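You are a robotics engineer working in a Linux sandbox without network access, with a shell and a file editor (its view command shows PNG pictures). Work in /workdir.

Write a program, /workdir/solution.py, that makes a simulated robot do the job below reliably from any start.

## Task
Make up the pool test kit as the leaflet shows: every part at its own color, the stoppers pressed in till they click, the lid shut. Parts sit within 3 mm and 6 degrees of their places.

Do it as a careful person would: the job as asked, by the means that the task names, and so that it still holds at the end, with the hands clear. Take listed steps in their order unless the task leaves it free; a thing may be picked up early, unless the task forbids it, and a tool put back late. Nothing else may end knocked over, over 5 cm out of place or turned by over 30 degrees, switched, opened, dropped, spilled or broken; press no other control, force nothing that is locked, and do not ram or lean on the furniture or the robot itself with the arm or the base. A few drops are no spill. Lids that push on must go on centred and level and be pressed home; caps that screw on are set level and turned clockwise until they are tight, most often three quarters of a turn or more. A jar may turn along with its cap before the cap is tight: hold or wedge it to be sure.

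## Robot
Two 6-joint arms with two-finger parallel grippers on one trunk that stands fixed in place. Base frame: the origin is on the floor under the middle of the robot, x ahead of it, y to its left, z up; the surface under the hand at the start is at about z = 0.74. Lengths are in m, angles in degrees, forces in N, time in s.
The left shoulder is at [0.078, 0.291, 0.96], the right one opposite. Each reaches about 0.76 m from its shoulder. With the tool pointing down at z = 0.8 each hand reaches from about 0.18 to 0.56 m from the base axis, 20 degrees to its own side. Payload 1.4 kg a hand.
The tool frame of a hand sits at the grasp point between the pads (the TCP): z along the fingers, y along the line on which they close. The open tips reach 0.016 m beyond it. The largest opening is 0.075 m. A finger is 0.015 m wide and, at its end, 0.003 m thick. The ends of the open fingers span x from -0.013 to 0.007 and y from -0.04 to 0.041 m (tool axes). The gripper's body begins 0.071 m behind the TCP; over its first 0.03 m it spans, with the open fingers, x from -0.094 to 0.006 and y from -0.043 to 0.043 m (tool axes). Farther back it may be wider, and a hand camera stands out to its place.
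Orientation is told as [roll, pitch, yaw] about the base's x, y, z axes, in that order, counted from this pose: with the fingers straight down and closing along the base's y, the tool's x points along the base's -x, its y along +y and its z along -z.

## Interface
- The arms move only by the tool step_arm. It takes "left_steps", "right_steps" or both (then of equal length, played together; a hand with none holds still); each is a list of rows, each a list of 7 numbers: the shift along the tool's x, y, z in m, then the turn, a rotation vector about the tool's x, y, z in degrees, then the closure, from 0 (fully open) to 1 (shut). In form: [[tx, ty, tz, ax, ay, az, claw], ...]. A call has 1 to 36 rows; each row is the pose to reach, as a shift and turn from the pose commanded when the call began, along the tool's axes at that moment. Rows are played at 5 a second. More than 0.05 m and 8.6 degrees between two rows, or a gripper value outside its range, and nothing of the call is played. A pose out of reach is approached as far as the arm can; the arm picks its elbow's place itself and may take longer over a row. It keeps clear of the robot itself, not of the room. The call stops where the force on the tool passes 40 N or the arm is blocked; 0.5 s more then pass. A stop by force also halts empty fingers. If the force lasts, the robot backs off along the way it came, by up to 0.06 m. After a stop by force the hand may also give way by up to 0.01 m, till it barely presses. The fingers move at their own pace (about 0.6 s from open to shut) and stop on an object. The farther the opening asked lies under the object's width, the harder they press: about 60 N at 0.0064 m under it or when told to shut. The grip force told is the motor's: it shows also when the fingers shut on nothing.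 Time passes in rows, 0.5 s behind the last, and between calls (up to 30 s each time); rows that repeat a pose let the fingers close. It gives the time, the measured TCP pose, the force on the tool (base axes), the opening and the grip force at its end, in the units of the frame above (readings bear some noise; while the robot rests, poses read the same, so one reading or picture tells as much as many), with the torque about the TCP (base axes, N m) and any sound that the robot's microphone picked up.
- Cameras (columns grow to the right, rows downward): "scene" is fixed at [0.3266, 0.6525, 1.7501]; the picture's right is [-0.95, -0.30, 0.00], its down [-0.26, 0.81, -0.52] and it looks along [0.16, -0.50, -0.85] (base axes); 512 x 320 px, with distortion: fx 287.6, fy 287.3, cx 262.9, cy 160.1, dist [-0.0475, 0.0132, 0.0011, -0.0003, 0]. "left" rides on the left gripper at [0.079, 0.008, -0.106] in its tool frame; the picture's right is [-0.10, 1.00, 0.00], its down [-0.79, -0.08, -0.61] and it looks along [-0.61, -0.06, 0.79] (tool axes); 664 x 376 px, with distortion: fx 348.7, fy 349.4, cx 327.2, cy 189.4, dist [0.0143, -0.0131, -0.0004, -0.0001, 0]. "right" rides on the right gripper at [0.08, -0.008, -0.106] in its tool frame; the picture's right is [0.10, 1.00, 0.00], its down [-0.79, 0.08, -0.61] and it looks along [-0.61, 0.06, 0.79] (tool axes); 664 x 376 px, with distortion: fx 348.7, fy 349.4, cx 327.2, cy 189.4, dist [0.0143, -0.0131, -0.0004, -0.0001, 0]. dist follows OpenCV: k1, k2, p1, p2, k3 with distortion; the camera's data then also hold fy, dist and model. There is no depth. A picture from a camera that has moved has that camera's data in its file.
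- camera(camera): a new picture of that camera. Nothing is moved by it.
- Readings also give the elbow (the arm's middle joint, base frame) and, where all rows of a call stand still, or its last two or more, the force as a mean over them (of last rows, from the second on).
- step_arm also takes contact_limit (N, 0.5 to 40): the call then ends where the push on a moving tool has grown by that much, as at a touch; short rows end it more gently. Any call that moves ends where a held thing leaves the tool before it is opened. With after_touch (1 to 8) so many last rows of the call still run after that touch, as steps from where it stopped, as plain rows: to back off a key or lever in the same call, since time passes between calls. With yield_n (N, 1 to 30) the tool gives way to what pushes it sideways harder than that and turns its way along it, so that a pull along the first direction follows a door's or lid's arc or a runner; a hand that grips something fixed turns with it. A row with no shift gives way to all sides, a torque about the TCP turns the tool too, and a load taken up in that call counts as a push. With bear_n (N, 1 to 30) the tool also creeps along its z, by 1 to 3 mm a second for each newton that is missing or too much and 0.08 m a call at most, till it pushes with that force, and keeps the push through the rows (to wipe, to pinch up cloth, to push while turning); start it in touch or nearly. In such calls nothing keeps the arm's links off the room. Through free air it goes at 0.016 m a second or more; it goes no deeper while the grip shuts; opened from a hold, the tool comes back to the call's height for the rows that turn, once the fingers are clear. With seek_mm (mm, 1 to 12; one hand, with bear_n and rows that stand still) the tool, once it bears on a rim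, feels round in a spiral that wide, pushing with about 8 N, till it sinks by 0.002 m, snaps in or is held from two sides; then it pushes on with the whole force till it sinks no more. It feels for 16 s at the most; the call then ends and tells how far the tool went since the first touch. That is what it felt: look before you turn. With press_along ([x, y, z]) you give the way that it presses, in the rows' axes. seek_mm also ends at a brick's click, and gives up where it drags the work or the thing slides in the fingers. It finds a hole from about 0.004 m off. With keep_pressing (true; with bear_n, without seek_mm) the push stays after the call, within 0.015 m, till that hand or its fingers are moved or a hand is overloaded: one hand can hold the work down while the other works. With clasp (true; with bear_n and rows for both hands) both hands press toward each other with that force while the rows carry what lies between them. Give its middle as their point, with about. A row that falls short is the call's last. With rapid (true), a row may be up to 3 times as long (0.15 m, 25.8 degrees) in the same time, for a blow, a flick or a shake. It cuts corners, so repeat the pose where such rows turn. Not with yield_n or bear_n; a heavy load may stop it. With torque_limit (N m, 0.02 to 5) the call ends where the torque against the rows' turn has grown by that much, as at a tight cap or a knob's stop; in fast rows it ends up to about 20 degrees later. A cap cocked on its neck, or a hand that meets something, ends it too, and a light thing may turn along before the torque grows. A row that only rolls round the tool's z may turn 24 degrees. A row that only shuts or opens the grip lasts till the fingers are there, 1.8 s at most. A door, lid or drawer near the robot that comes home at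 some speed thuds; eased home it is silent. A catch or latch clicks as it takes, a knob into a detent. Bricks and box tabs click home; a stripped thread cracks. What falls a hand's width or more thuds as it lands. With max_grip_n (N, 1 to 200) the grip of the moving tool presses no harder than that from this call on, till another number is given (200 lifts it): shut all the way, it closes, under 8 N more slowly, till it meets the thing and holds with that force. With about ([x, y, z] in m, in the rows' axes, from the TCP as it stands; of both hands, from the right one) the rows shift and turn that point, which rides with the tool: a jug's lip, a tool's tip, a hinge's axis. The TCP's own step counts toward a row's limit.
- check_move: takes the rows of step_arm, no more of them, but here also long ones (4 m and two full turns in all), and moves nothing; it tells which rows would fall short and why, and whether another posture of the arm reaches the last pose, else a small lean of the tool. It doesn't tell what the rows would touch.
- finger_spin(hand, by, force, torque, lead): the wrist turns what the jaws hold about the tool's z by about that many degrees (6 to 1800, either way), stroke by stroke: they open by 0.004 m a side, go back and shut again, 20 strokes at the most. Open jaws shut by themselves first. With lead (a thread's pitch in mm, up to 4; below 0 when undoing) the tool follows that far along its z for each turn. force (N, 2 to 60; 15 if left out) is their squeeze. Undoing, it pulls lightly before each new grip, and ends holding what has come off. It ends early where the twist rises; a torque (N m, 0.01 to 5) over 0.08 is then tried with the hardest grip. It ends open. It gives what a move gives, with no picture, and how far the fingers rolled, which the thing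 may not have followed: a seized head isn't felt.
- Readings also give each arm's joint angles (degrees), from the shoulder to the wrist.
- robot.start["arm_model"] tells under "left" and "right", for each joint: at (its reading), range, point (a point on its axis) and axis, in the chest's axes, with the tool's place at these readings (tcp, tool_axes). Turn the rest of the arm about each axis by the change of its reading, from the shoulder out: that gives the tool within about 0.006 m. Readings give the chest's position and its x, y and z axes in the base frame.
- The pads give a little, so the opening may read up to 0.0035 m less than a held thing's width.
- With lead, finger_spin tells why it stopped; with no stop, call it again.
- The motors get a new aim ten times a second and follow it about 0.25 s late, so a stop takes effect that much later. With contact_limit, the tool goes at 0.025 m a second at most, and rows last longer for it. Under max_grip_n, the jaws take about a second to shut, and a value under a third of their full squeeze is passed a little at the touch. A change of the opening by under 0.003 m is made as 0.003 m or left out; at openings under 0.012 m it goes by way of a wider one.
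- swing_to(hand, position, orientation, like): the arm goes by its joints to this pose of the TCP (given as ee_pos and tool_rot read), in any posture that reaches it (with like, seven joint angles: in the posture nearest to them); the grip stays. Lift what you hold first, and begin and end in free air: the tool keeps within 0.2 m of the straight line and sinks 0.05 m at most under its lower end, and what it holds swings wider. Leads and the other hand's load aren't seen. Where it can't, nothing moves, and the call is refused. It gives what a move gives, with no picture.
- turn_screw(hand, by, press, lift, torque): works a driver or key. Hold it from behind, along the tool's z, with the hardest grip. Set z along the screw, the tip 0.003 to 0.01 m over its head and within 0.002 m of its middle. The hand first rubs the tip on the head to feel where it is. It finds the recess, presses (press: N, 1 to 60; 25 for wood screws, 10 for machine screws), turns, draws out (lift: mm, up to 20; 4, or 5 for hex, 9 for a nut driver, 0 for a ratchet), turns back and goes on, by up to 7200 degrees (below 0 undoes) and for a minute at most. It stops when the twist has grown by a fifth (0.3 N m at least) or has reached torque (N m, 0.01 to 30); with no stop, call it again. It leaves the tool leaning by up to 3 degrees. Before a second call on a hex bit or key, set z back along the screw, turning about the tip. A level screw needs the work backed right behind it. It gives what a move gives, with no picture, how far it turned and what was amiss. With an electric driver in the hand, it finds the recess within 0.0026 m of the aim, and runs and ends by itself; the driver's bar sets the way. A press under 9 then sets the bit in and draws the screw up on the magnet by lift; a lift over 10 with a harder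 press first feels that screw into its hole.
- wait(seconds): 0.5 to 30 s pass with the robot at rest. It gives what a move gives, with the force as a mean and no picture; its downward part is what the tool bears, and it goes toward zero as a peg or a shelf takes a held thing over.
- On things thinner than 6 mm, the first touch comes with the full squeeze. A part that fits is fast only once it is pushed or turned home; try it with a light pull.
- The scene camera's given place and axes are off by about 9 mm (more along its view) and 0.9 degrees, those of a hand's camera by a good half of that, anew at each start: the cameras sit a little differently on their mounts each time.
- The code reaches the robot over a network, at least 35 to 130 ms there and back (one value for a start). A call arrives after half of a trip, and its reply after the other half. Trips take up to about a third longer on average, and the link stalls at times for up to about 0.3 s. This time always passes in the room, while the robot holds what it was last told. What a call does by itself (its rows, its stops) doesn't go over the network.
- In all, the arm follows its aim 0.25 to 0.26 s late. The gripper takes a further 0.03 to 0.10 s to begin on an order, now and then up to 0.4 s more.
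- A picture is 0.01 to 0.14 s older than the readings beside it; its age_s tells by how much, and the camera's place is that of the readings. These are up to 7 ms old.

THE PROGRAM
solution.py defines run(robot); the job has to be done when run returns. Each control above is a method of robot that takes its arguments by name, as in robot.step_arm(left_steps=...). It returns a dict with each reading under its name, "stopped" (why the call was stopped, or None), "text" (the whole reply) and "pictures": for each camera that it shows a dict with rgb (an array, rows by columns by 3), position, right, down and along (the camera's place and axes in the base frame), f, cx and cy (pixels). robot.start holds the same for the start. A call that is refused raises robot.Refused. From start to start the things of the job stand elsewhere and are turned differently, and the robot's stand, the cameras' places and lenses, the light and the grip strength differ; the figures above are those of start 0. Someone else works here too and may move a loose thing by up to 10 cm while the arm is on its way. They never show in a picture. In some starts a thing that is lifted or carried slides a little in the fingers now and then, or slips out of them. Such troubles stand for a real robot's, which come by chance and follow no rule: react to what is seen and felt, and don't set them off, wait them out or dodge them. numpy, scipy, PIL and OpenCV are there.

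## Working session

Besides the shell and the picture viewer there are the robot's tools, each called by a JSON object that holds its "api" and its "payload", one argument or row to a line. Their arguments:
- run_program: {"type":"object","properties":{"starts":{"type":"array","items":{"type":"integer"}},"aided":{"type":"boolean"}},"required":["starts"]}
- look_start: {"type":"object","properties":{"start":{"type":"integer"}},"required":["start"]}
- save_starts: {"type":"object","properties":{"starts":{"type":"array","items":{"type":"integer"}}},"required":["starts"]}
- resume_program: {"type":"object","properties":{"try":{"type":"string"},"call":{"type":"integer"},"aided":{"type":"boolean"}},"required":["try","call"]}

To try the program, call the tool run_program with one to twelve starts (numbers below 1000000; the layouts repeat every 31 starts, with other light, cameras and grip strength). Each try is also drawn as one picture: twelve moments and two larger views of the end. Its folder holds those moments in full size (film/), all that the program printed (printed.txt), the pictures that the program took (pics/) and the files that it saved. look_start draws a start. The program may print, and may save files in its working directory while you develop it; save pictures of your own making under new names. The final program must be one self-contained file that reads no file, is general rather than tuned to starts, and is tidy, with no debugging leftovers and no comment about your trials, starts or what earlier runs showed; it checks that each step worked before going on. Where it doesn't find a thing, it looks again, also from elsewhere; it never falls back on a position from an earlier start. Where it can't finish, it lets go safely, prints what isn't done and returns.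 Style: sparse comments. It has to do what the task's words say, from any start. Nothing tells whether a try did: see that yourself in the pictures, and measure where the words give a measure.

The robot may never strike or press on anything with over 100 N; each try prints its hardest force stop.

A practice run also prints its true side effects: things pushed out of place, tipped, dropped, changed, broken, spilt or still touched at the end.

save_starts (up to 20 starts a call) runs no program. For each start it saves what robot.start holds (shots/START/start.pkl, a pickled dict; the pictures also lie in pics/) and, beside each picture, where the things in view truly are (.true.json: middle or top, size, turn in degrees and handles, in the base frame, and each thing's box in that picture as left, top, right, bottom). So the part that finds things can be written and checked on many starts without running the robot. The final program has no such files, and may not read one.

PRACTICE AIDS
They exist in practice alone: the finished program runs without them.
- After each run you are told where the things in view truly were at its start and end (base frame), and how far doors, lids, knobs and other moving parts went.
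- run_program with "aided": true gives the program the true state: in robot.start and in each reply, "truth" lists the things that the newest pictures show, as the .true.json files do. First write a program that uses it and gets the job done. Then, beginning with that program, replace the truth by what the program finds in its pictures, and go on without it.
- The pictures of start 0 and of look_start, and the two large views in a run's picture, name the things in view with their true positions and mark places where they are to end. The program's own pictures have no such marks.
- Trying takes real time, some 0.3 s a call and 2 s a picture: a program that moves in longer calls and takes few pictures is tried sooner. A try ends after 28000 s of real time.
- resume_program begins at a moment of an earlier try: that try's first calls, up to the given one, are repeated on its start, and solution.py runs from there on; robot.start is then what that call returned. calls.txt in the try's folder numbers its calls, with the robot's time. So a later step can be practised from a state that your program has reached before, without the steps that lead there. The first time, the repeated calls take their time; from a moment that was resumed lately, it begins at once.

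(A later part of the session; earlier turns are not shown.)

```bash
cd /workdir && ls src snap tools dev && wc -l src/*.py
```

```text
dev:
collect.py
none.py
short.py
util.py
which.txt
x1.py
x10.py
x11.py
x12.py
x13.py
x15.py
x16.py
x17.py
x18.py
x19.py
x2.py
x3.py
x4.py
x5.py
x6.py
x7.py
x8.py
x9.py

snap:
final_059.py
solution.py
src_051
src_054

src:
a_base.py
b_vision.py
c_case.py
d_parts.py
e_space.py
f_arm.py
g_survey.py
h_plan.py
i_job.py
j_sight.py
k_job.py
l_run.py

tools:
__pycache__
armfit.py
b1.py
ba1.py
c1.py
c2.py
c3.py
c4.py
c5.py
c6.py
cal0.py
call.py
d1.py
d2.py
d3.py
d4.py
d5.py
d6.py
e.py
ed.py
ends.py
f1.py
fr.py
fr2.py
g1.py
g2.py
g3.py
g4.py
g5.py
g6.py
g7.py
g8.py
g9.py
gauge.py
geo.py
hy.py
hy2.py
hy3.py
jq.py
kin.py
l1.py
l2.py
l3.py
l4.py
lay1.py
layouts.py
lg.sh
lint.py
m1.py
m2.py
mont.py
mv.py
oor.py
ov.py
p0.py
p1.py
p2.py
p3.py
p4.py
p5.py
p6.py
p7.py
plot.py
pr.py
pr2.py
pr3.py
pr4.py
pr5.py
pr6.py
pr7.py
prof.py
q1.py
q2.py
q3.py
q4.py
q5.py
q6.py
q7.py
q8.py
r1.py
r2.py
replay.py
ringfit.py
s1.py
show.py
sl.py
slips.py
st.py
t.py
t1.py
t2.py
t3.py
t4.py
t5.py
t6.py
t7.py
t8.py
t9.py
tr.py
verify.py
wr.py
wr2.py
   261 src/a_base.py
   177 src/b_vision.py
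   136 src/c_case.py
   481 src/d_parts.py
   116 src/e_space.py
   218 src/f_arm.py
   163 src/g_survey.py
   164 src/h_plan.py
   225 src/i_job.py
   215 src/j_sight.py
   478 src/k_job.py
    24 src/l_run.py
  2658 total
```

```bash
cd /workdir && cat src/d_parts.py
```

```text
# ---------------------------------------------------------------- the parts

# Each paint's log red and log blue over green, and its usual log brightness, with the plate as white.
PAINTS = {
    'black': (0.04, -0.03, 3.85), 'blue': (-0.43, 0.55, 5.0), 'brown': (0.4, -0.38, 4.6),
    'green': (-0.72, -0.53, 4.9), 'orange': (0.64, -0.85, 5.25), 'pink': (0.56, 0.19, 5.25),
    'purple': (0.39, 0.66, 4.95), 'red': (1.05, -0.1, 5.15), 'yellow': (0.19, -1.25, 5.25),
    'teal': (-0.79, -0.02, 4.9), 'grey': (0.04, -0.04, 4.75), 'white': (0.03, -0.04, 5.25),
    'tab': (-0.25, 0.4, 4.8), 'clear': (-0.01, -0.03, 5.25),
    'glaring red': (0.42, 0.0, 5.6), 'glaring yellow': (0.05, -0.4, 5.8)}


def paling(paint):
    """What the light's sheen on a flat face does to a paint."""
    return np.array([-0.45 * PAINTS[paint][0], -0.45 * PAINTS[paint][1], 0.15])


def likeness(logs, paint):
    paint = np.asarray(paint, np.float32)
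    u, v = logs[..., 0] - logs[..., 1], logs[..., 2] - logs[..., 1]
    depth = np.hypot(paint[..., 0], paint[..., 1])
    share = np.clip((u * paint[..., 0] + v * paint[..., 1]) / depth ** 2, 0.6, 1.12)
    tint = ((u - share * paint[..., 0]) ** 2 + (v - share * paint[..., 1]) ** 2) / (0.06 + 0.06 * depth) ** 2
    brightest = np.maximum(np.maximum(logs[..., 0], logs[..., 1]), logs[..., 2])
    light = np.maximum(abs(brightest - paint[..., 2]) - 0.4 - np.minimum(depth, 0.7) / 2, 0) / 0.2
    return np.exp(-0.5 * (tint + light ** 2))


def edge_rating(inside, outside, contrast, paints):
    telling = np.clip(np.hypot(paints[..., 0], paints[..., 1]) / 0.4, 0.2, 0.9)
    return likeness(inside, paints) * (1 - telling * likeness(outside, paints)) * contrast / (contrast + 0.15)


def paint_edge(logs, centres, paints):
    """Rates steps at which an edge's own paint gives way to anything else."""
    contrast = np.linalg.norm(logs[:, centres + 3] - logs[:, centres - 3], axis=2)
    return edge_rating(logs[:, centres - 6], logs[:, centres + 6], contrast, paints[:, None])


NO_DROP = ((0.0, 0),)


class Part:
    """A loose part; its frame lies in the middle of its underside, z up."""

    round, stands, clicks, snug = True, True, False, False
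    foot, squeeze, weight, easy_tilt = 0.0, 60, 0.1, 30
    most_lean, most_shift = rad(4.5), np.inf
    skews, glares, slips = (), (False,), ()
    # How far above its seat it may be let go, and the cost of that.
    drops = ((0.0, 0), (0.011, 2.5))

    def __init__(self, name):
        self.name, self.pose = name, None
        self.lost, self.sought, self.sunk, self.placed = True, False, False, False
        self.host = self.seat = None
        self.faint = 0.08 * (name in ('white', 'tube', 'black', 'block', 'stirrer'))

    def stances(self, spacing=10):
        """The ways it can rest on the table."""
        yaws = rad(np.arange(0, 360, spacing))
        upright = [standing(0, 0, yaw, self.foot) for yaw in ([0] if self.round else yaws)]
        lying = [standing(0, 0, yaw, self.half[1]) @ pose(turn([roll, 0, 0])) @ shift(z=-self.height / 2)
                 for yaw in yaws for roll in rad([90, 60] if self.clicks else [90] if self.round else [90, -90])]
        return upright, lying + [standing(0, 0, 0, self.height) @ pose(turn([np.pi, 0, 0]))] * self.clicks

    def askew(self, offset):
        """Whether it sits badly with this pose in its seat's frame."""
        return lean_of(offset) > self.most_lean or np.hypot(*apply(offset, self.height / 2 * UP)[:2]) > self.most_shift


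class Turned(Part):
    """A round part made of sections: bottom, top, bottom radius and top radius in mm, and paint."""

    def __init__(self, name, sections, holds, weight=0.1, squeeze=60):
        super().__init__(name)
        self.weight, self.squeeze = weight, squeeze
        self.holds = [(0, (0, 0, height * MM), width * MM, cost) for height, width, cost in holds]
        self.sections = [(*np.array(section[:4]) * MM, section[4]) for section in sections]
        self.height = self.sections[-1][1]
        self.half = np.full(2, max(section[2] for section in self.sections))
        painted = [s for s in self.sections if s[4] not in (None, 'clear') and s[1] - s[0] > 0.005]
        self.probes = [(0.6 * (s[2] + s[3]) / 2 * np.array([x, y, 0]) + (s[0] + s[1]) / 2 * UP, s[4])
                       for s in painted for x, y in ((1, 0), (0, 1), (-1, 0), (0, -1))]

    def solids(self, frame):
        return [solid(frame, (-r0, -r0, z0), (r0, r0, z1), True) for z0, z1, r0, _, _ in self.sections]

    def spheres(self):
        return np.array([(0, 0, z, r0) for z0, z1, r0, _, _ in self.sections
                         for z in np.arange(max(z0, r0), min(z1, self.height - 0.6 * r0), 0.6 * r0)]
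                        + [(0, 0, self.height / 2, self.half[0])])

    def outline(self, eye, spacing, glare):
        outline, distance, bearing = Outline(), np.hypot(*eye[:2]) + 1e-6, np.arctan2(eye[1], eye[0])

        def ring(angles):
            return np.c_[np.cos(bearing + angles), np.sin(bearing + angles), 0 * angles]

        for k, (z0, z1, r0, r1, paint) in enumerate(self.sections):
            if paint is None:
                continue
            slope = (r1 - r0) / (z1 - z0)
            limit = np.arccos(np.clip((r0 + slope * (eye[2] - z0)) / distance, -1, 1))
            if 0.3 < limit < 2.8:
                for out in ring(np.array([limit, -limit])):
                    outline.line(r0 * out + z0 * UP, r1 * out + z1 * UP, out, PAINTS[paint], spacing)
            count = int(2 * np.pi * r0 / spacing / 1.5)
            angles = (np.arange(count) + 0.5) / count * 2 * np.pi - np.pi
            for z, radius, way, beside in ((z0, r0, -1, k - 1), (z1, r1, 1, k + 1)):
                other = self.sections[beside] if 0 <= beside < len(self.sections) else None
                joined = other is not None and other[2 + (way < 0)] > radius - 0.0015
                if way * (eye[2] - z) > 0 and not joined:
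                    out = ring(angles[abs(angles) > limit + 0.1])
                    outline.add(radius * out + z * UP, np.cross(UP, out), out, PAINTS[paint] + glare * paling(paint))
                elif not (joined and (other[4] == paint or paint == 'clear')):
                    out = ring(angles[abs(angles) < limit - 0.25])
                    outline.add(radius * out + z * UP, np.cross(UP, out), way * UP, PAINTS[paint])
        rows = outline.array()
        wider = [solid(np.eye(4), (-s[2], -s[2], s[0]), (s[2], s[2], s[1]), True) for s in self.sections]
        shown = np.ones(len(rows), bool)
        for piece, section in zip(wider, self.sections):
            narrower = np.hypot(*rows[:, 0, :2].T) < section[2] - 0.002
            beyond = (rows[:, 0, 2] - section[0]) * (eye[2] - section[0]) < 1e-9
            shown &= ~(narrower & beyond) | unhidden(eye, rows[:, 0], [piece])
        return rows[shown]


def rectangle(outline, middle, first, second, paint, spacing, sides=(0, 1, 2, 3)):
    """Adds sides of the rectangle middle ± first ± second, in the order +first, -first, +second, -second."""
    middle, first, second = (np.array(v, float) * MM for v in (middle, first, second))
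    for side in sides:
        out, along = [(first, second), (-first, second), (second, first), (-second, first)][side]
        outline.line(middle + out - along, middle + out + along, unit(out), PAINTS[paint], spacing)


def box_edges(outline, eye, half, height, paint, spacing):
    """Adds the edges of a box that stand out against what lies behind it."""
    half, middle = np.r_[half, height / 2], height / 2 * UP
    for a, b in ((0, 1), (0, 2), (1, 2)):
        for sa, sb in itertools.product((1, -1), repeat=2):
            first, second, along = sa * np.eye(3)[a], sb * np.eye(3)[b], np.eye(3)[3 - a - b] * half
            if ((eye - middle) @ first > half[a]) != ((eye - middle) @ second > half[b]):
                point = middle + (first + second) * half
                outline.line(point - along, point + along, unit(first + second), PAINTS[paint], spacing)


class Slide(Part):
    round, foot, height, half = False, 0.006, 0.088, np.array([0.011, 0.002])
    stands, snug = False, True
    drops = (0.006, 0), (0.014, 1), (0.022, 2), (0.03, 3.5)
    holds = [(yaw, (0, 0, 0.08), 0.004, 0) for yaw in (0, 180)] + [
        (yaw + angle, (0, 0, 0.08), 0.022, 1 + abs(angle) / 8) for yaw in (90, -90) for angle in (0, 16, -16, 30, -30)]

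    def __init__(self, paint):
        super().__init__(f'{paint} slide')
        self.paint = paint
        self.probes = [(np.array([x, 0, z]), paint) for x in (-0.008, 0, 0.008) for z in (0.034, 0.074)]

    def solids(self, frame):
        return [solid(frame, (*-self.half, 0), (*self.half, self.height))]

    def spheres(self):
        radius = max(self.half[1], 0.005)
        return np.array([(x, 0, z, radius) for x in np.linspace(radius - self.half[0], self.half[0] - radius, 7)
                         for z in np.linspace(radius, self.height - radius, 6)])

    def outline(self, eye, spacing, glare):
        outline = Outline()
        box_edges(outline, eye, self.half, self.height, self.paint, spacing)
        return outline.array()


class Tab(Slide):
    """The only part of the clear lid that shows well."""

    height, half = 0.004, np.array([0.0095, 0.025])
    place = shift(-0.1755, 0, 0.008)


class Block(Slide):
    """The clear comparator block, its yellow end toward +x."""

    foot, height, half, weight = 0.0, 0.08, np.array([0.056, 0.014]), 2.2
    stands, snug, drops = True, False, NO_DROP
    skews, glares = [(0, 0, yaw) for yaw in (12, -12, 24, -24, 36, -36)] + [(14, 0, 0), (-14, 0, 0)], (False, True)
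    slips = [shift(x * MM) for x in (10, -10, 20, -20, 30, -30)]
    holds = [(yaw, (x, 0, z), 0.028, abs(x) / 0.015 + cost) for yaw in (0, 180) for z, cost in ((0.05, 0), (0.068, 3))
             for x in (0, -0.02, 0.02, -0.04, 0.04)]

    def __init__(self):
        Part.__init__(self, 'block')
        self.probes = [(np.array([sign * x, y, 0.078]), paint) for sign, paint in ((1, 'yellow'), (-1, 'red'))
                       for x in (0.008, 0.022, 0.036, 0.05) for y in (-0.0125, 0.0125)]

    def outline(self, eye, spacing, glare):
        outline = Outline()
        for (x, paint), y in itertools.product(((29, 'yellow'), (-29, 'red')), (1, -1)):
            side, top = y * eye[1] > self.half[1], eye[2] > self.height
            if side:
                rectangle(outline, (x, 14 * y, 73), (27, 0, 0), (0, 0, 7), paint, spacing,
                          (0, 1, 3, 2)[:4 - (top and not glare)])
            if top:
                rectangle(outline, (x, 12 * y, 80), (27, 0, 0), (0, 2 * y, 0), 'glaring ' * glare + paint, spacing,
                          (0, 1, 3, 2)[:4 - side])
        return outline.array()


class Group(Part):
    """Parts that stand together, each at its place in a common frame."""

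    def __init__(self, name, members):
        super().__init__(name)
        self.members = members

    @property
    def probes(self):
        return [(apply(place, point), paint) for part, place in self.members.items() for point, paint in part.probes]


class Rack(Group):
    """The stand, known by the stirrer and the slides that are still in it."""

    round, height, half = False, 0.025, np.array([0.076, 0.021])

    def __init__(self, parts):
        super().__init__('rack', {parts[name]: shift(x, 0, parts[name].foot)
                                  for name, x in (('stirrer', 0.05), ('red slide', 0), ('yellow slide', -0.05))})

    solids = Slide.solids

    def outline(self, eye, spacing, glare):
        rows = np.concatenate([part.outline(eye - place[:3, 3], spacing, glare) + np.outer([1, 0, 0, 0], place[:3, 3])
                               for part, place in self.members.items()])
        return rows[rows[:, 0, 2] > self.height + 0.002]


def bottle(name):
    return Turned(name, [(0, 5.2, 13, 13, None), (5.2, 49, 13.2, 13.2, name), (49, 58.3, 13, 10.4, None),
                         (58.3, 71, 10.4, 10.4, name), (71, 83, 10.4, 8.45, name), (83, 85, 8.45, 7.2, name)],
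                  [(42, 26, 0), (66, 21, 2.5)], 0.4, 40)


def large_bottle(name):
    if name == 'white':
        body = [(0, 1, 17, 18, name), (1, 64, 18, 18, name), (64, 67, 18, 16, name), (67, 70.7, 16, 12.8, None)]
    else:
        body = [(0, 7, 18, 18, None), (7, 61.4, 18, 18, name), (61.4, 70.7, 18, 12.8, None)]
    return Turned(name, body + [(70.7, 83, 12.8, 12.8, name), (83, 94, 12.8, 10.9, name), (94, 96, 10.9, 9.3, name)],
                  [(49, 36, 0), (78, 26, 2.5)], 1.05, 40)


def stopper(paint):
    radius = 12.9 if paint == 'teal' else 12
    part = Turned(f'{paint} stopper', [(0, 7.5, radius - 4, radius - 4, paint), (7.5, 20.8, radius, radius, paint),
                                       (20.8, 22, radius, radius - 1.2, paint)],
                  [(20, 2 * radius, 0), (23, 2 * radius, 0.8)])
    part.clicks, part.snug, part.drops, part.most_lean, part.glares = True, True, NO_DROP, rad(12), (False, True)
    return part


def stirrer():
    part = Turned('stirrer', [(0, 65, 3.8, 3.8, 'grey'), (65, 70, 3.8, 6.8, 'grey'), (70, 91, 6.8, 6.8, 'grey')],
                  [(82, 14, 0)])
    part.foot, part.stands, part.snug, part.drops, part.easy_tilt = 0.006, False, True, NO_DROP, 15
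    part.most_lean, part.most_shift = rad(3.3), 0.0028
    return part


def tube():
    return Turned('tube', [(0, 51.5, 12.5, 12.5, 'clear'), (51.5, 65.3, 12.6, 12.6, 'teal'),
                           (65.3, 75, 12.5, 12.5, 'clear'), (75, 76, 12.3, 12.3, 'white')], [(64, 25, 0)], squeeze=40)


def make_parts():
    """All parts, in the leaflet's order."""
    parts = [*map(bottle, ('yellow', 'black', 'orange', 'red')), *map(large_bottle, ('white', 'brown')),
             *map(bottle, ('purple', 'blue', 'green', 'pink')), stirrer(), tube(), stopper('teal'), Block(),
             Slide('yellow'), Slide('red'), stopper('yellow'), stopper('red')]
    parts = {part.name: part for part in parts}
    for name, part in parts.items():
        well = {'stirrer': 'grey', 'tube': 'teal'}.get(name, name)
        if well in WELLS:
            part.seat, part.depth = shift(*well_centre(well, FLOOR)), PLATE - FLOOR
    block = parts['block']
    block.seat, block.depth = standing(*POCKET, rad(-90), FLOOR), POCKET_TOP - FLOOR
    for name, host, x, z in (('teal stopper', 'tube', 0, 68), ('yellow slide', 'block', 14.5, 8),
                             ('red slide', 'block', -14.5, 8), ('yellow stopper', 'block', 40, 72),
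                             ('red stopper', 'block', -40, 72)):
        part = parts[name]
        part.host, part.seat, part.depth = parts[host], shift(x * MM, 0, z * MM), parts[host].height - z * MM
        part.depth -= 0.0015 * part.clicks
    return parts


def visible_outline(part, picture, solids, frame, spacing=0.002, glare=False):
    outline = part.outline(apply(inv(frame), picture.eye), spacing, glare)
    return outline[unhidden(picture.eye, apply(frame, outline[:, 0]), solids)]


def fit_part(picture, part, prior, spread, solids=(), ladders=WIDE_AND_NARROW, hidden=None):
    slack = np.hypot(0.3, 0.2 * MM * picture.focal[0] / np.linalg.norm(picture.eye - prior[:3, 3]))
    outlines = [functools.partial(visible_outline, part, picture, solids, glare=glare) for glare in part.glares]
    return best_fit(Fit(picture, prior, spread, outline_at, paint_edge, hidden, reaches, slack)
                    for reaches in ladders for outline_at in outlines)


def fit_along(picture, part, prior, spread, solids, hidden=None):
    """Stripes also fit when shifted along themselves, so other places are tried. Gives the fit and the slip."""
    best, chosen = fit_part(picture, part, prior, spread, solids, hidden=hidden), np.eye(4)
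    least = 1.4 * best.score + 5
    for slip in part.slips if best.share < 0.72 else ():
        fit = fit_part(picture, part, prior @ slip, spread, solids, hidden=hidden)
        if fit.share > 0.55 and fit.score > least:
            best, chosen, least = fit, slip, fit.score
    return best, chosen


def view_quality(picture, part, frame, solids):
    points = apply(frame, np.array([point for point, _ in part.probes]))
    shown = picture.shows(picture.project(points))
    if not shown.any():
        return 0.0
    shown &= unhidden(picture.eye, points, solids)
    return shown.mean() ** 2 * min(0.3 / np.linalg.norm(picture.eye - points[0]), 1.2) ** 2


def edge_scores(picture, part, frame, moves, solids):
    """How well the part's edges show for each of these small moves, and how much this picture counts."""
    outline = visible_outline(part, picture, solids, frame, 0.005)
    points = apply(frame, outline[:, 0])
    pixels = picture.project(points)
    out = picture.project(points + 1e-3 * outline[:, 2] @ frame[:3, :3].T) - pixels
    normals = unit((picture.project(points + 1e-3 * outline[:, 1] @ frame[:3, :3].T) - pixels)[:, ::-1] * [-1, 1])
    usable = picture.shows(pixels)
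    if usable.sum() < 6:
        return np.zeros(len(moves)), 0.0
    distance = np.linalg.norm(picture.eye - frame[:3, 3])
    reach = np.clip(0.002 * picture.focal[0] / distance, 1.5, 5)
    across = (normals * np.sign((normals * out).sum(1, keepdims=True)) * reach)[usable]
    pixels = picture.project(points[usable] + moves[:, None])
    inside, outside = (log_colour(picture.colours(pixels + sign * across)) for sign in (-1, 1))
    rating = edge_rating(inside, outside, np.linalg.norm(outside - inside, axis=-1), outline[usable, 3])
    return rating.mean(1), usable.mean() ** 2 * min(0.3 / distance, 1.5) ** 2


def edge_grain(picture):
    """At each pixel the edge's doubled direction, as long as the edge is strong for its surroundings."""
    gy, gx = np.gradient(cv2.GaussianBlur(log_colour(picture.rgb), (0, 0), 0.8), axis=(0, 1))
    strength = np.sqrt((gx * gx + gy * gy).sum(2, keepdims=True)) + 1e-6
    grain = cv2.GaussianBlur(np.dstack([(gx * gx - gy * gy).sum(2), 2 * (gx * gy).sum(2)]) / strength, (0, 0), 1.2)
    return grain / (cv2.GaussianBlur(strength, (0, 0), 10)[..., None] + 0.008)


class Search:
    """Finds parts in a stretch of the table from several pictures."""

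    CELL = 0.004

    def __init__(self, pictures, low, high, screens):
        self.pictures, self.screens = pictures, screens
        self.xs, self.ys = (np.arange(a, b, self.CELL) for a, b in zip(low, high))
        self.levels, self.votes = {}, {}

    def cells(self, height):
        return np.stack(np.broadcast_arrays(self.xs[:, None], self.ys, TABLE + height), -1)

    def level(self, height):
        """For each picture: the cells at this height that it shows, their colours and their weights."""
        if height not in self.levels:
            cells = self.cells(height).reshape(-1, 3)
            self.levels[height] = []
            for picture in self.pictures:
                pixels = picture.project(cells)
                shown = np.flatnonzero(picture.shows(pixels))
                shown = shown[unhidden(picture.eye, cells[shown], self.screens)]
                weight = np.minimum(0.3 / np.linalg.norm(cells[shown] - picture.eye, axis=1), 1) ** 2
                self.levels[height].append((shown.astype(np.int32), picture.colours(pixels[shown]).astype(np.float16),
                                            weight.astype(np.float16)))
        return self.levels[height]

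    def vote(self, paint, height):
        key = paint, 0.013 * round(height / 0.013)
        if key not in self.votes:
            total, weights = np.zeros((2, len(self.xs) * len(self.ys)), np.float32)
            for shown, colours, weight in self.level(key[1]):
                total[shown] += weight * likeness(log_colour(colours), PAINTS[paint])
                weights[shown] += weight
            self.votes[key] = (total / (weights + 0.15)).reshape(len(self.xs), -1)
        return self.votes[key]

    def paint_votes(self, part, stance):
        total = 0
        for point, paint in part.probes:
            x, y, z = apply(stance, point)
            votes = self.vote(paint, z)
            total = total + cv2.warpAffine(votes, np.array([[1, 0, -y / self.CELL], [0, 1, -x / self.CELL]]),
                                           votes.shape[::-1])
        return total / len(part.probes)

    def shape_votes(self, part):
        """How well the flanks and rims of an upright round part stand out from the clutter, at each cell."""
        flanks = [(z, np.interp(z, (z0, z1), (r0, r1))) for z0, z1, r0, r1, paint in part.sections if paint
                  for z in np.arange(z0 + 0.005, z1, 0.012)]
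        rims = [(0, part.sections[0][2]), part.sections[-3][::2][:2], (part.height, -part.sections[-1][3])]
        total, weights = np.zeros((2, len(self.xs) * len(self.ys)), np.float32)
        for picture, (shown, _, weight) in zip(self.pictures, self.level(0.039)):
            cells, grain = self.cells(0.0).reshape(-1, 3)[shown], edge_grain(picture)
            nearer = unit((picture.eye - cells) * [1, 1, 0])
            x, y = unit(picture.project(cells + part.height * UP) - picture.project(cells)).T

            def upright(edges, way):
                ratings = [sample(grain, picture.project(cells + z * UP + radius * way)) for z, radius in edges]
                return np.clip((np.array(ratings) * np.c_[y * y - x * x, -2 * x * y]).sum(-1), -0.6, 0.6).mean(0)

            if len(shown):
                sides = np.minimum(*(upright(flanks, np.cross(sign * UP, nearer)) for sign in (1, -1)))
                total[shown] += weight * (sides - 0.5 * upright(rims, nearer) + 0.1)
                weights[shown] += weight
        return np.maximum(total / (weights + 0.15), 0).reshape(len(self.xs), -1)

    def guesses(self, part, stances, count, taken, by_shape):
        maps = np.array([self.paint_votes(part, stance) for stance in stances])
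        if by_shape:
            maps = np.sqrt(maps) * self.shape_votes(part)
        best, which = np.max(maps, 0), np.argmax(maps, 0)
        best = best - 0.7 * cv2.GaussianBlur(best, (0, 0), 0.03 / self.CELL)
        best[clearance(self.cells(0.02)[..., None, :], 0.0, taken) < 0.004] = 0
        for _ in range(count):
            i, j = np.unravel_index(best.argmax(), best.shape)
            if best[i, j] > 0.05:
                yield shift(self.xs[i], self.ys[j], TABLE) @ stances[which[i, j]]
            cv2.circle(best, (int(j), int(i)), 5, 0, -1)

    def settle(self, part, frame, turning):
        """Moves a guess to where the part's edges show best; gives the score and the pose."""
        middle = apply(frame, part.height / 2 * UP)
        pictures = sorted(self.pictures, key=lambda picture: -view_quality(picture, part, frame, self.screens))[:6]
        for span, swing in ((0.006, 0), (0.003, 5)):
            moves = np.array([(x, y, 0) for x in np.linspace(-span, span, 5) for y in np.linspace(-span, span, 5)])
            results = []
            for angle in rad([0, swing, -swing] if swing and turning else [0]):
                turned = shift(*middle) @ standing(0, 0, angle, 0) @ shift(*-middle) @ frame
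                scores, weights = zip(*(edge_scores(p, part, turned, moves, self.screens) for p in pictures))
                scores = np.dot(weights, scores) / (sum(weights) + 0.1)
                results.append((scores.max(), shift(*moves[scores.argmax()]) @ turned))
            score, frame = max(results, key=lambda result: result[0])
        return score, frame

    def confirm(self, part, frame):
        """The share of the part's edges that the best pictures show, and the pose that they agree on."""
        qualities = np.array([view_quality(picture, part, frame, self.screens) for picture in self.pictures])
        total, information, pull = 0, np.diag(np.r_[[0.01] * 3, [0.1] * 3] ** -2), np.zeros(6)
        for k in np.argsort(-qualities)[:4]:
            if qualities[k] > 0:
                fit = fit_part(self.pictures[k], part, frame, sigmas(4, 1.7), self.screens, [(10, 5, 2.5)])
                total += qualities[k] * fit.share
                weight = fit.share ** 2 * inv(inv(fit.information) + covariance(sigmas(3, 1.1)))
                information, pull = information + weight, pull + weight @ six_of(inv(frame) @ fit.pose)
        moved = frame @ step(np.linalg.solve(information, pull)) @ inv(frame)
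        middle = apply(frame, part.height / 2 * UP)
        change = standing(*apply(moved, middle)[:2], yaw_of(moved), 0) @ shift(*-middle[:2])
        return total / (np.sort(qualities)[-4:].sum() + 0.05), change @ frame

    def find(self, part, taken, lying=False):
        """The likeliest poses of the part outside the taken solids, each with its share of edges found."""
        by_shape = part.name == 'white' and not lying
        count = 5 if by_shape else 30 if part.name in ('white', 'stirrer') else 8
        guesses = self.guesses(part, part.stances()[lying], count, taken, by_shape)
        if lying and part.clicks:
            guesses = [shift(*apply(guess, part.height / 2 * UP)[:2], TABLE) @ stance
                       for guess in itertools.islice(guesses, 3) for stance in part.stances(20)[1]]
        settled = sorted((self.settle(part, guess, lying or not part.round) for guess in guesses), key=lambda r: -r[0])
        results = []
        for score, frame in settled:
            if score > 0.4 * settled[0][0] and len(results) < 5 and all(
                    np.linalg.norm(frame[:3, 3] - other[:3, 3]) > 0.012 for _, other in results):
                results.append(self.confirm(part, frame))
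        return sorted(results, key=lambda result: -result[0])
```

```bash
cd /workdir && cat src/i_job.py && cat tools/q8.py tools/q7.py
```

```text
# ---------------------------------------------------------------- finding the parts

SEARCH_ORDER = ('yellow', 'orange', 'red', 'purple', 'blue', 'green', 'pink', 'black', 'brown', 'rack', 'block',
                'tube', 'white', 'teal stopper', 'yellow stopper', 'red stopper')
SURE, LIKELY = 0.68, 0.5


class Scene(Bench):
    """Where the parts are."""

    def __init__(self, robot):
        super().__init__(robot)
        self.parts = make_parts()
        self.rack = Rack(self.parts)

    def things(self, *without):
        return [piece for part in (*self.parts.values(), self.rack)
                if part.pose is not None and not part.lost and part not in without for piece in part.solids(part.pose)]

    def base_of(self, part):
        return part.host.pose if part.host else self.case

    def seat_of(self, part):
        return self.base_of(part) @ part.seat

    def set_case(self, frame):
        frame = standing(*frame[:2, 3], yaw_of(frame))
        for part in self.parts.values():
            if part.sunk:
                part.pose = frame @ inv(self.case) @ part.pose
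        self.case = frame

    def note(self, thing, frame):
        thing.pose, thing.lost = frame, False
        if thing is self.rack:
            for part, place in self.rack.members.items():
                self.note(part, frame @ place)
        if frame[1, 3] > self.case[1, 3] - 0.12:
            self.free_depth = max(self.free_depth, apply(inv(self.case), frame[:3, 3])[0] + 0.055)

    def searcher(self, pictures, middle=None, radius=1.0):
        low, high = np.array([0.12, -0.66]), np.array([0.88, 0.66])
        if middle is not None:
            low, high = np.maximum(low, middle[:2] - radius), np.minimum(high, middle[:2] + radius)
        return Search(pictures, low, high, self.screens() + [case_box(self.case)])

    def opaque(self, *without):
        return self.screens() + [case_box(self.case)] + self.things(self.parts['block'], self.parts['tube'], *without)

    def candidates(self, search, thing, lying=False):
        own = [thing, *self.rack.members] if thing is self.rack else [thing]
        taken, search.screens = self.things(*own) + [case_box(self.case)], self.opaque(*own)
        found = search.find(thing, taken)
        if lying and thing is not self.rack:
            found += [(share - 0.05, frame) for share, frame in search.find(thing, taken, True)]
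        found = [(share + thing.faint - 0.1 * (clearance(frame[None, :3, 3], 0.01, [self.leaflet_space()]) < 0), frame)
                 for share, frame in found]
        return sorted(found, key=lambda result: -result[0])

    def look_around(self, middle, radius, most):
        grid = np.linspace(-radius, radius, 7)
        points = np.array([(middle[0] + x, middle[1] + y, TABLE + 0.035) for x in grid for y in grid])
        return self.survey(points[clearance(points[:, None], 0.0, [case_box(self.case)]) > 0], sharp=0.28, most=most)

    def pin_down(self, thing, found, earlier=()):
        """Takes the best candidate if it is beyond doubt, or else the one that a closer look bears out.

        With the earlier pictures of a thing that has been lost, it may also be lying.
        """
        debug(' candidates', thing.name, [f'{s:.2f} {f[0,3]:.3f},{f[1,3]:.3f} {lean_of(f):.0f}' for s, f in found[:3]])
        if not found:
            return
        most, best = found[0]
        rivals = [frame for share, frame in found[1:] if share >= most - 0.12]
        if most > SURE and np.all([np.linalg.norm((rival - best)[:3, 2:], axis=0) < (0.5, 0.03) for rival in rivals]):
            self.note(thing, best)
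            return
        closer = []
        for share, frame in found[:3]:
            if share > max(0.25, most - 0.25) and not any(share > SURE for share, _ in closer):
                middle = apply(frame, thing.height / 2 * UP)
                pictures = self.look_around(middle, 0.02, 3)
                if pictures:
                    search = self.searcher([*pictures, *earlier], middle, 0.11)
                    closer += self.candidates(search, thing, bool(earlier))[:1]
        debug(' closer', [f'{s:.2f} {f[0,3]:.3f},{f[1,3]:.3f} {lean_of(f):.0f}' for s, f in closer])
        share, frame = max(closer + found[:1], key=lambda result: result[0])
        if share > LIKELY:
            self.note(thing, frame)

    def look_for(self, thing):
        """Looks near where the thing was last, then ever farther."""
        thing.lost, thing.sunk, pictures = True, False, []
        for radius in (1.0, 1.0) if thing.pose is None else (0.12, 0.25, 1.0):
            if radius < 1:
                middle = apply(thing.pose, thing.height / 2 * UP)
                pictures += self.look_around(middle, radius, 6)
                search = self.searcher(pictures, middle, radius + 0.1)
            else:
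                pictures += self.survey(SURVEYED)
                search = self.searcher(pictures)
            self.pin_down(thing, self.candidates(search, thing, True), pictures)
            if not thing.lost:
                return

    def mark_work_area(self):
        """Notes the stretch of the table, in the case's frame, that the kit takes up at first."""
        points = [apply(inv(self.case) @ part.pose, part.spheres()[:, :3])[:, :2] for part in self.parts.values()]
        points = np.concatenate([*points, [CASE_HALF, -CASE_HALF]])
        self.work_area = np.array([points.min(0) - 0.015, points.max(0) + 0.015])

    def free_places(self, part, stance, count):
        """Clear and handy poses in the work area for the part: between the arms, near it, then well spread."""
        cells = np.array([(x, y, TABLE) for x in np.arange(0.2, 0.6, 0.02) for y in np.arange(-0.5, 0.5, 0.02)])
        reach = np.min([np.linalg.norm((cells - shoulder(arm.side))[:, :2], axis=1) for arm in self.arms], 0)
        body = part.spheres()
        points = cells[:, None] + apply(stance, body[:, :3])
        flat = apply(inv(self.case), points)[..., :2]
        usable = ((flat > self.work_area[0]) & (flat < self.work_area[1])).all((1, 2)) & (reach > 0.2) & (reach < 0.46)
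        shadow = solid(self.case, (*-CASE_HALF, 0), (0.5, CASE_HALF[1], RIM))
        room = clearance(points[usable], body[:, 3] + 0.01, self.things(part) + [shadow]) + 0.01
        cells = cells[usable][room > max(0.7 * room.max(initial=0), 0.012)]
        if not len(cells):
            return []
        spots = [cells[np.argmin(np.linalg.norm(cells[:, :2] - near, axis=1))] for near in ((0.3, 0), part.pose[:2, 3])]
        while len(spots) < min(count, len(cells)):
            spots.append(cells[np.argmax(np.min([np.linalg.norm(cells - spot, axis=1) for spot in spots], 0))])
        return [shift(*spot) @ stance for spot in spots]


# ---------------------------------------------------------------- planning

EASY, RELAY_COST, LID_COST = 6.0, 4.0, 5.0
LID_ANGLES = rad(np.r_[110:-1:-5, -2])
LOWERED_STEPS = 18


class Planner(Scene):
    def surroundings(self, arm, part, lid=LID_OPEN, other_joints=None):
        other = self.other(arm)
        return (self.things(part, part.host, self.rack) + [CROSSBAR, self.leaflet_space()]
                + lid_solids(self.case, lid) + arm_solids(other, home(other) if other_joints is None else other_joints))

    def socket(self, part):
        return case_solids(self.case) + (part.host.solids(part.host.pose) if part.host else [])

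    def table_reaches(self, arm, part, frame, grips, solids, skew=(0, 0, 0)):
        rack = self.rack.solids(self.rack.pose)
        if part.sunk:
            return reaches(arm, part, frame, grips, solids + rack, self.socket(part), part.depth)
        solids = solids + self.socket(part)
        if part in self.rack.members:
            return reaches(arm, part, frame, grips, solids, rack, self.rack.height)
        return reaches(arm, part, frame, grips, solids + rack, skew=skew)

    def pick_reaches(self, part, grips):
        """Each arm's Reach for each grip; where the open lid is in the way, the other arm holds it lowered."""
        def with_solids(arm, solids):
            found = self.table_reaches(arm, part, part.pose, grips, solids)
            for skew in part.skews if costs_of(found).min() > 2 and lean_of(part.pose) < 0.3 and not part.sunk else ():
                found = better_of(found, self.table_reaches(arm, part, part.pose, grips, solids, skew),
                                  2 + abs(skew[0]) / 4 + abs(skew[2]) / 12)
            return found

        found = [with_solids(arm, self.surroundings(arm, part)) for arm in self.arms]
        if min((costs_of(mine) + costs_of(grips)).min() for mine in found) > LID_COST:
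            for k, arm in enumerate(self.arms):
                other = self.other(arm)
                path, _ = self.way_for_lid(other, LID_ANGLES[:LOWERED_STEPS])
                if len(path) > LOWERED_STEPS / 2:
                    solids = self.surroundings(arm, part, LID_ANGLES[len(path) - 1], other.joints_for(path[-1]))
                    found[k] = better_of(found[k], with_solids(arm, solids), LID_COST, lid_lowered=True)
        return found[0] + found[1]

    def seat_reaches(self, arm, part, grips, wanted):
        solids = self.surroundings(arm, part) + self.rack.solids(self.rack.pose)
        found = np.array([Reach() for _ in grips])
        for drop, cost in part.drops:
            chosen = np.flatnonzero(wanted & (costs_of(found) > cost))
            if len(chosen):
                raised = reaches(arm, part, shift(z=drop) @ self.seat_of(part), [grips[k] for k in chosen], solids,
                                 self.socket(part), part.depth - drop, False)
                found[chosen] = better_of(found[chosen], raised, cost, drop=drop)
        return found

    def way_for_lid(self, arm, angles):
        other = self.other(arm)
        solids = self.things() + wall_solids(self.case) + arm_solids(other, home(other)) + [CROSSBAR, table_solid()]
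        return lid_path(arm, self.case, angles, solids)

    def first_hop(self, part, grips, entry):
        """Chooses among all arms and grips, which cost `entry` to get, and where to bring the part with it.

        Where no grip suits the seat, the part is first stood on the table and gripped anew.
        Gives the choice's index, the Reach for letting go, and whether that is at the seat.
        """
        def at_seat(wanted):
            return [reach for arm, mine in zip(self.arms, wanted.reshape(2, -1))
                    for reach in self.seat_reaches(arm, part, grips, mine)]

        own, least = np.tile(costs_of(grips), 2), entry.min()
        stations = [at_seat(entry + own < least + EASY)]
        onward = costs_of(stations[0])[None]
        for lying in (False, True):
            if (entry + own + onward).min() > least + (30 if lying else EASY):
                if not lying:
                    stations = [at_seat(np.isfinite(own))]
                for stance in part.stances(30)[lying] if lying or part.stands else ():
                    for frame in self.free_places(part, stance, 9 if part.round and not lying else 5):
                        stations.append([reach for arm in self.arms for reach in self.table_reaches(
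                            arm, part, frame, grips, self.surroundings(arm, part))])
                costs = onward = np.array([costs_of(station) for station in stations])
                rest = np.r_[0, np.full(len(costs) - 1, np.inf)]
                for _ in range(4):
                    onward = costs + rest[:, None]
                    rest[1:] = RELAY_COST + (costs[1:] + own + onward.min(0)).min(1)
        totals = entry + own + onward
        station, choice = np.unravel_index(totals.argmin(), totals.shape)
        debug(' plan', totals.min(), 'entry', entry[choice], 'own', own[choice], 'station', station, len(stations))
        if not np.isfinite(totals.min()):
            part.lost = True
            raise Trouble('no grip brings it to its place')
        return choice, stations[station][choice], station == 0


from replay import *
S.debug=lambda*a:None
j,pics,L=job('065_start74',222);b=j.parts['brown'];b.lost=True
P=[p for n,p in pics.items() if 222<n<=237]
c=np.array([.677,-.279,.758]);s=j.searcher(P,np.array([.627,-.289,.8]),.22)
st=b.stances()[1];maps=np.array([s.paint_votes(b,x) for x in st]);best=maps.max(0)
i,k=np.unravel_index(best.argmax(),best.shape);print('best',best.max(),s.xs[i],s.ys[k],maps[:,i,k].argmax())
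i,k=np.argmin(abs(s.xs-c[0])),np.argmin(abs(s.ys-c[1]));print('near',best[i-4:i+5:2,k-4:k+5:2])
print([(np.round(p*1e3),n) for p,n in b.probes])
for p in P:
    pts=c+np.array([[0,0,.01],[-.02,0,.01]]);col=p.colours(p.project(pts));print(col.round(),likeness(log_colour(col),PAINTS['brown']))
s.screens=j.opaque(b)
G=list(s.guesses(b,st,8,j.things(b),False));print([g[:2,3].round(3) for g in G])
for g in G[:2]:
    sc,f=s.settle(b,g,True);print(sc,apply(f,.048*UP),s.confirm(b,f)[0])
print([(round(a,2),f[:2,3]) for a,f in j.candidates(s,b,True)])
print([(p.name,p.pose[:2,3].round(3)) for p in j.parts.values() if not p.placed])
from replay import *
# q7 run "truth name" n0 n1: crops round the thing in the pictures that show it
S.debug=lambda*a:None
run,name,n0,n1=sys.argv[1],sys.argv[2],int(sys.argv[3]),int(sys.argv[4])
j,pics,L=job(run,n0);ims=[];last=None
for n,p in pics.items():
    if n0<=n<=n1:
        t=[t for t in p.truth or [] if name in t['name']]
        if t: last=t[0]
        if last is None: continue
        c=np.array(last['centre']);u=p.project(c)
        if p.shows(u[None])[0]:
            r=int(.09*p.focal[0]/np.linalg.norm(p.eye-c));im=cv2.getRectSubPix(bgr(p),(2*r,2*r),tuple(map(float,u)))
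            im=np.ascontiguousarray(cv2.resize(im,(300,300),interpolation=cv2.INTER_CUBIC)[::-1,::-1]);cv2.putText(im,f'{n} {np.linalg.norm(p.eye-c):.2f}',(3,15),0,.5,(0,0,255),1);ims.append(im)
print({k:v for k,v in last.items() if k in('centre','tilt','size','turn','turned','foot_top_z')},len(ims))
ims=ims[:10]
while len(ims)%5: ims.append(0*ims[0])
cv2.imwrite('/workdir/v/'+(sys.argv[5] if len(sys.argv)>5 else 'm')+'.png',np.vstack([np.hstack(ims[i:i+5]) for i in range(0,len(ims),5)]))
```

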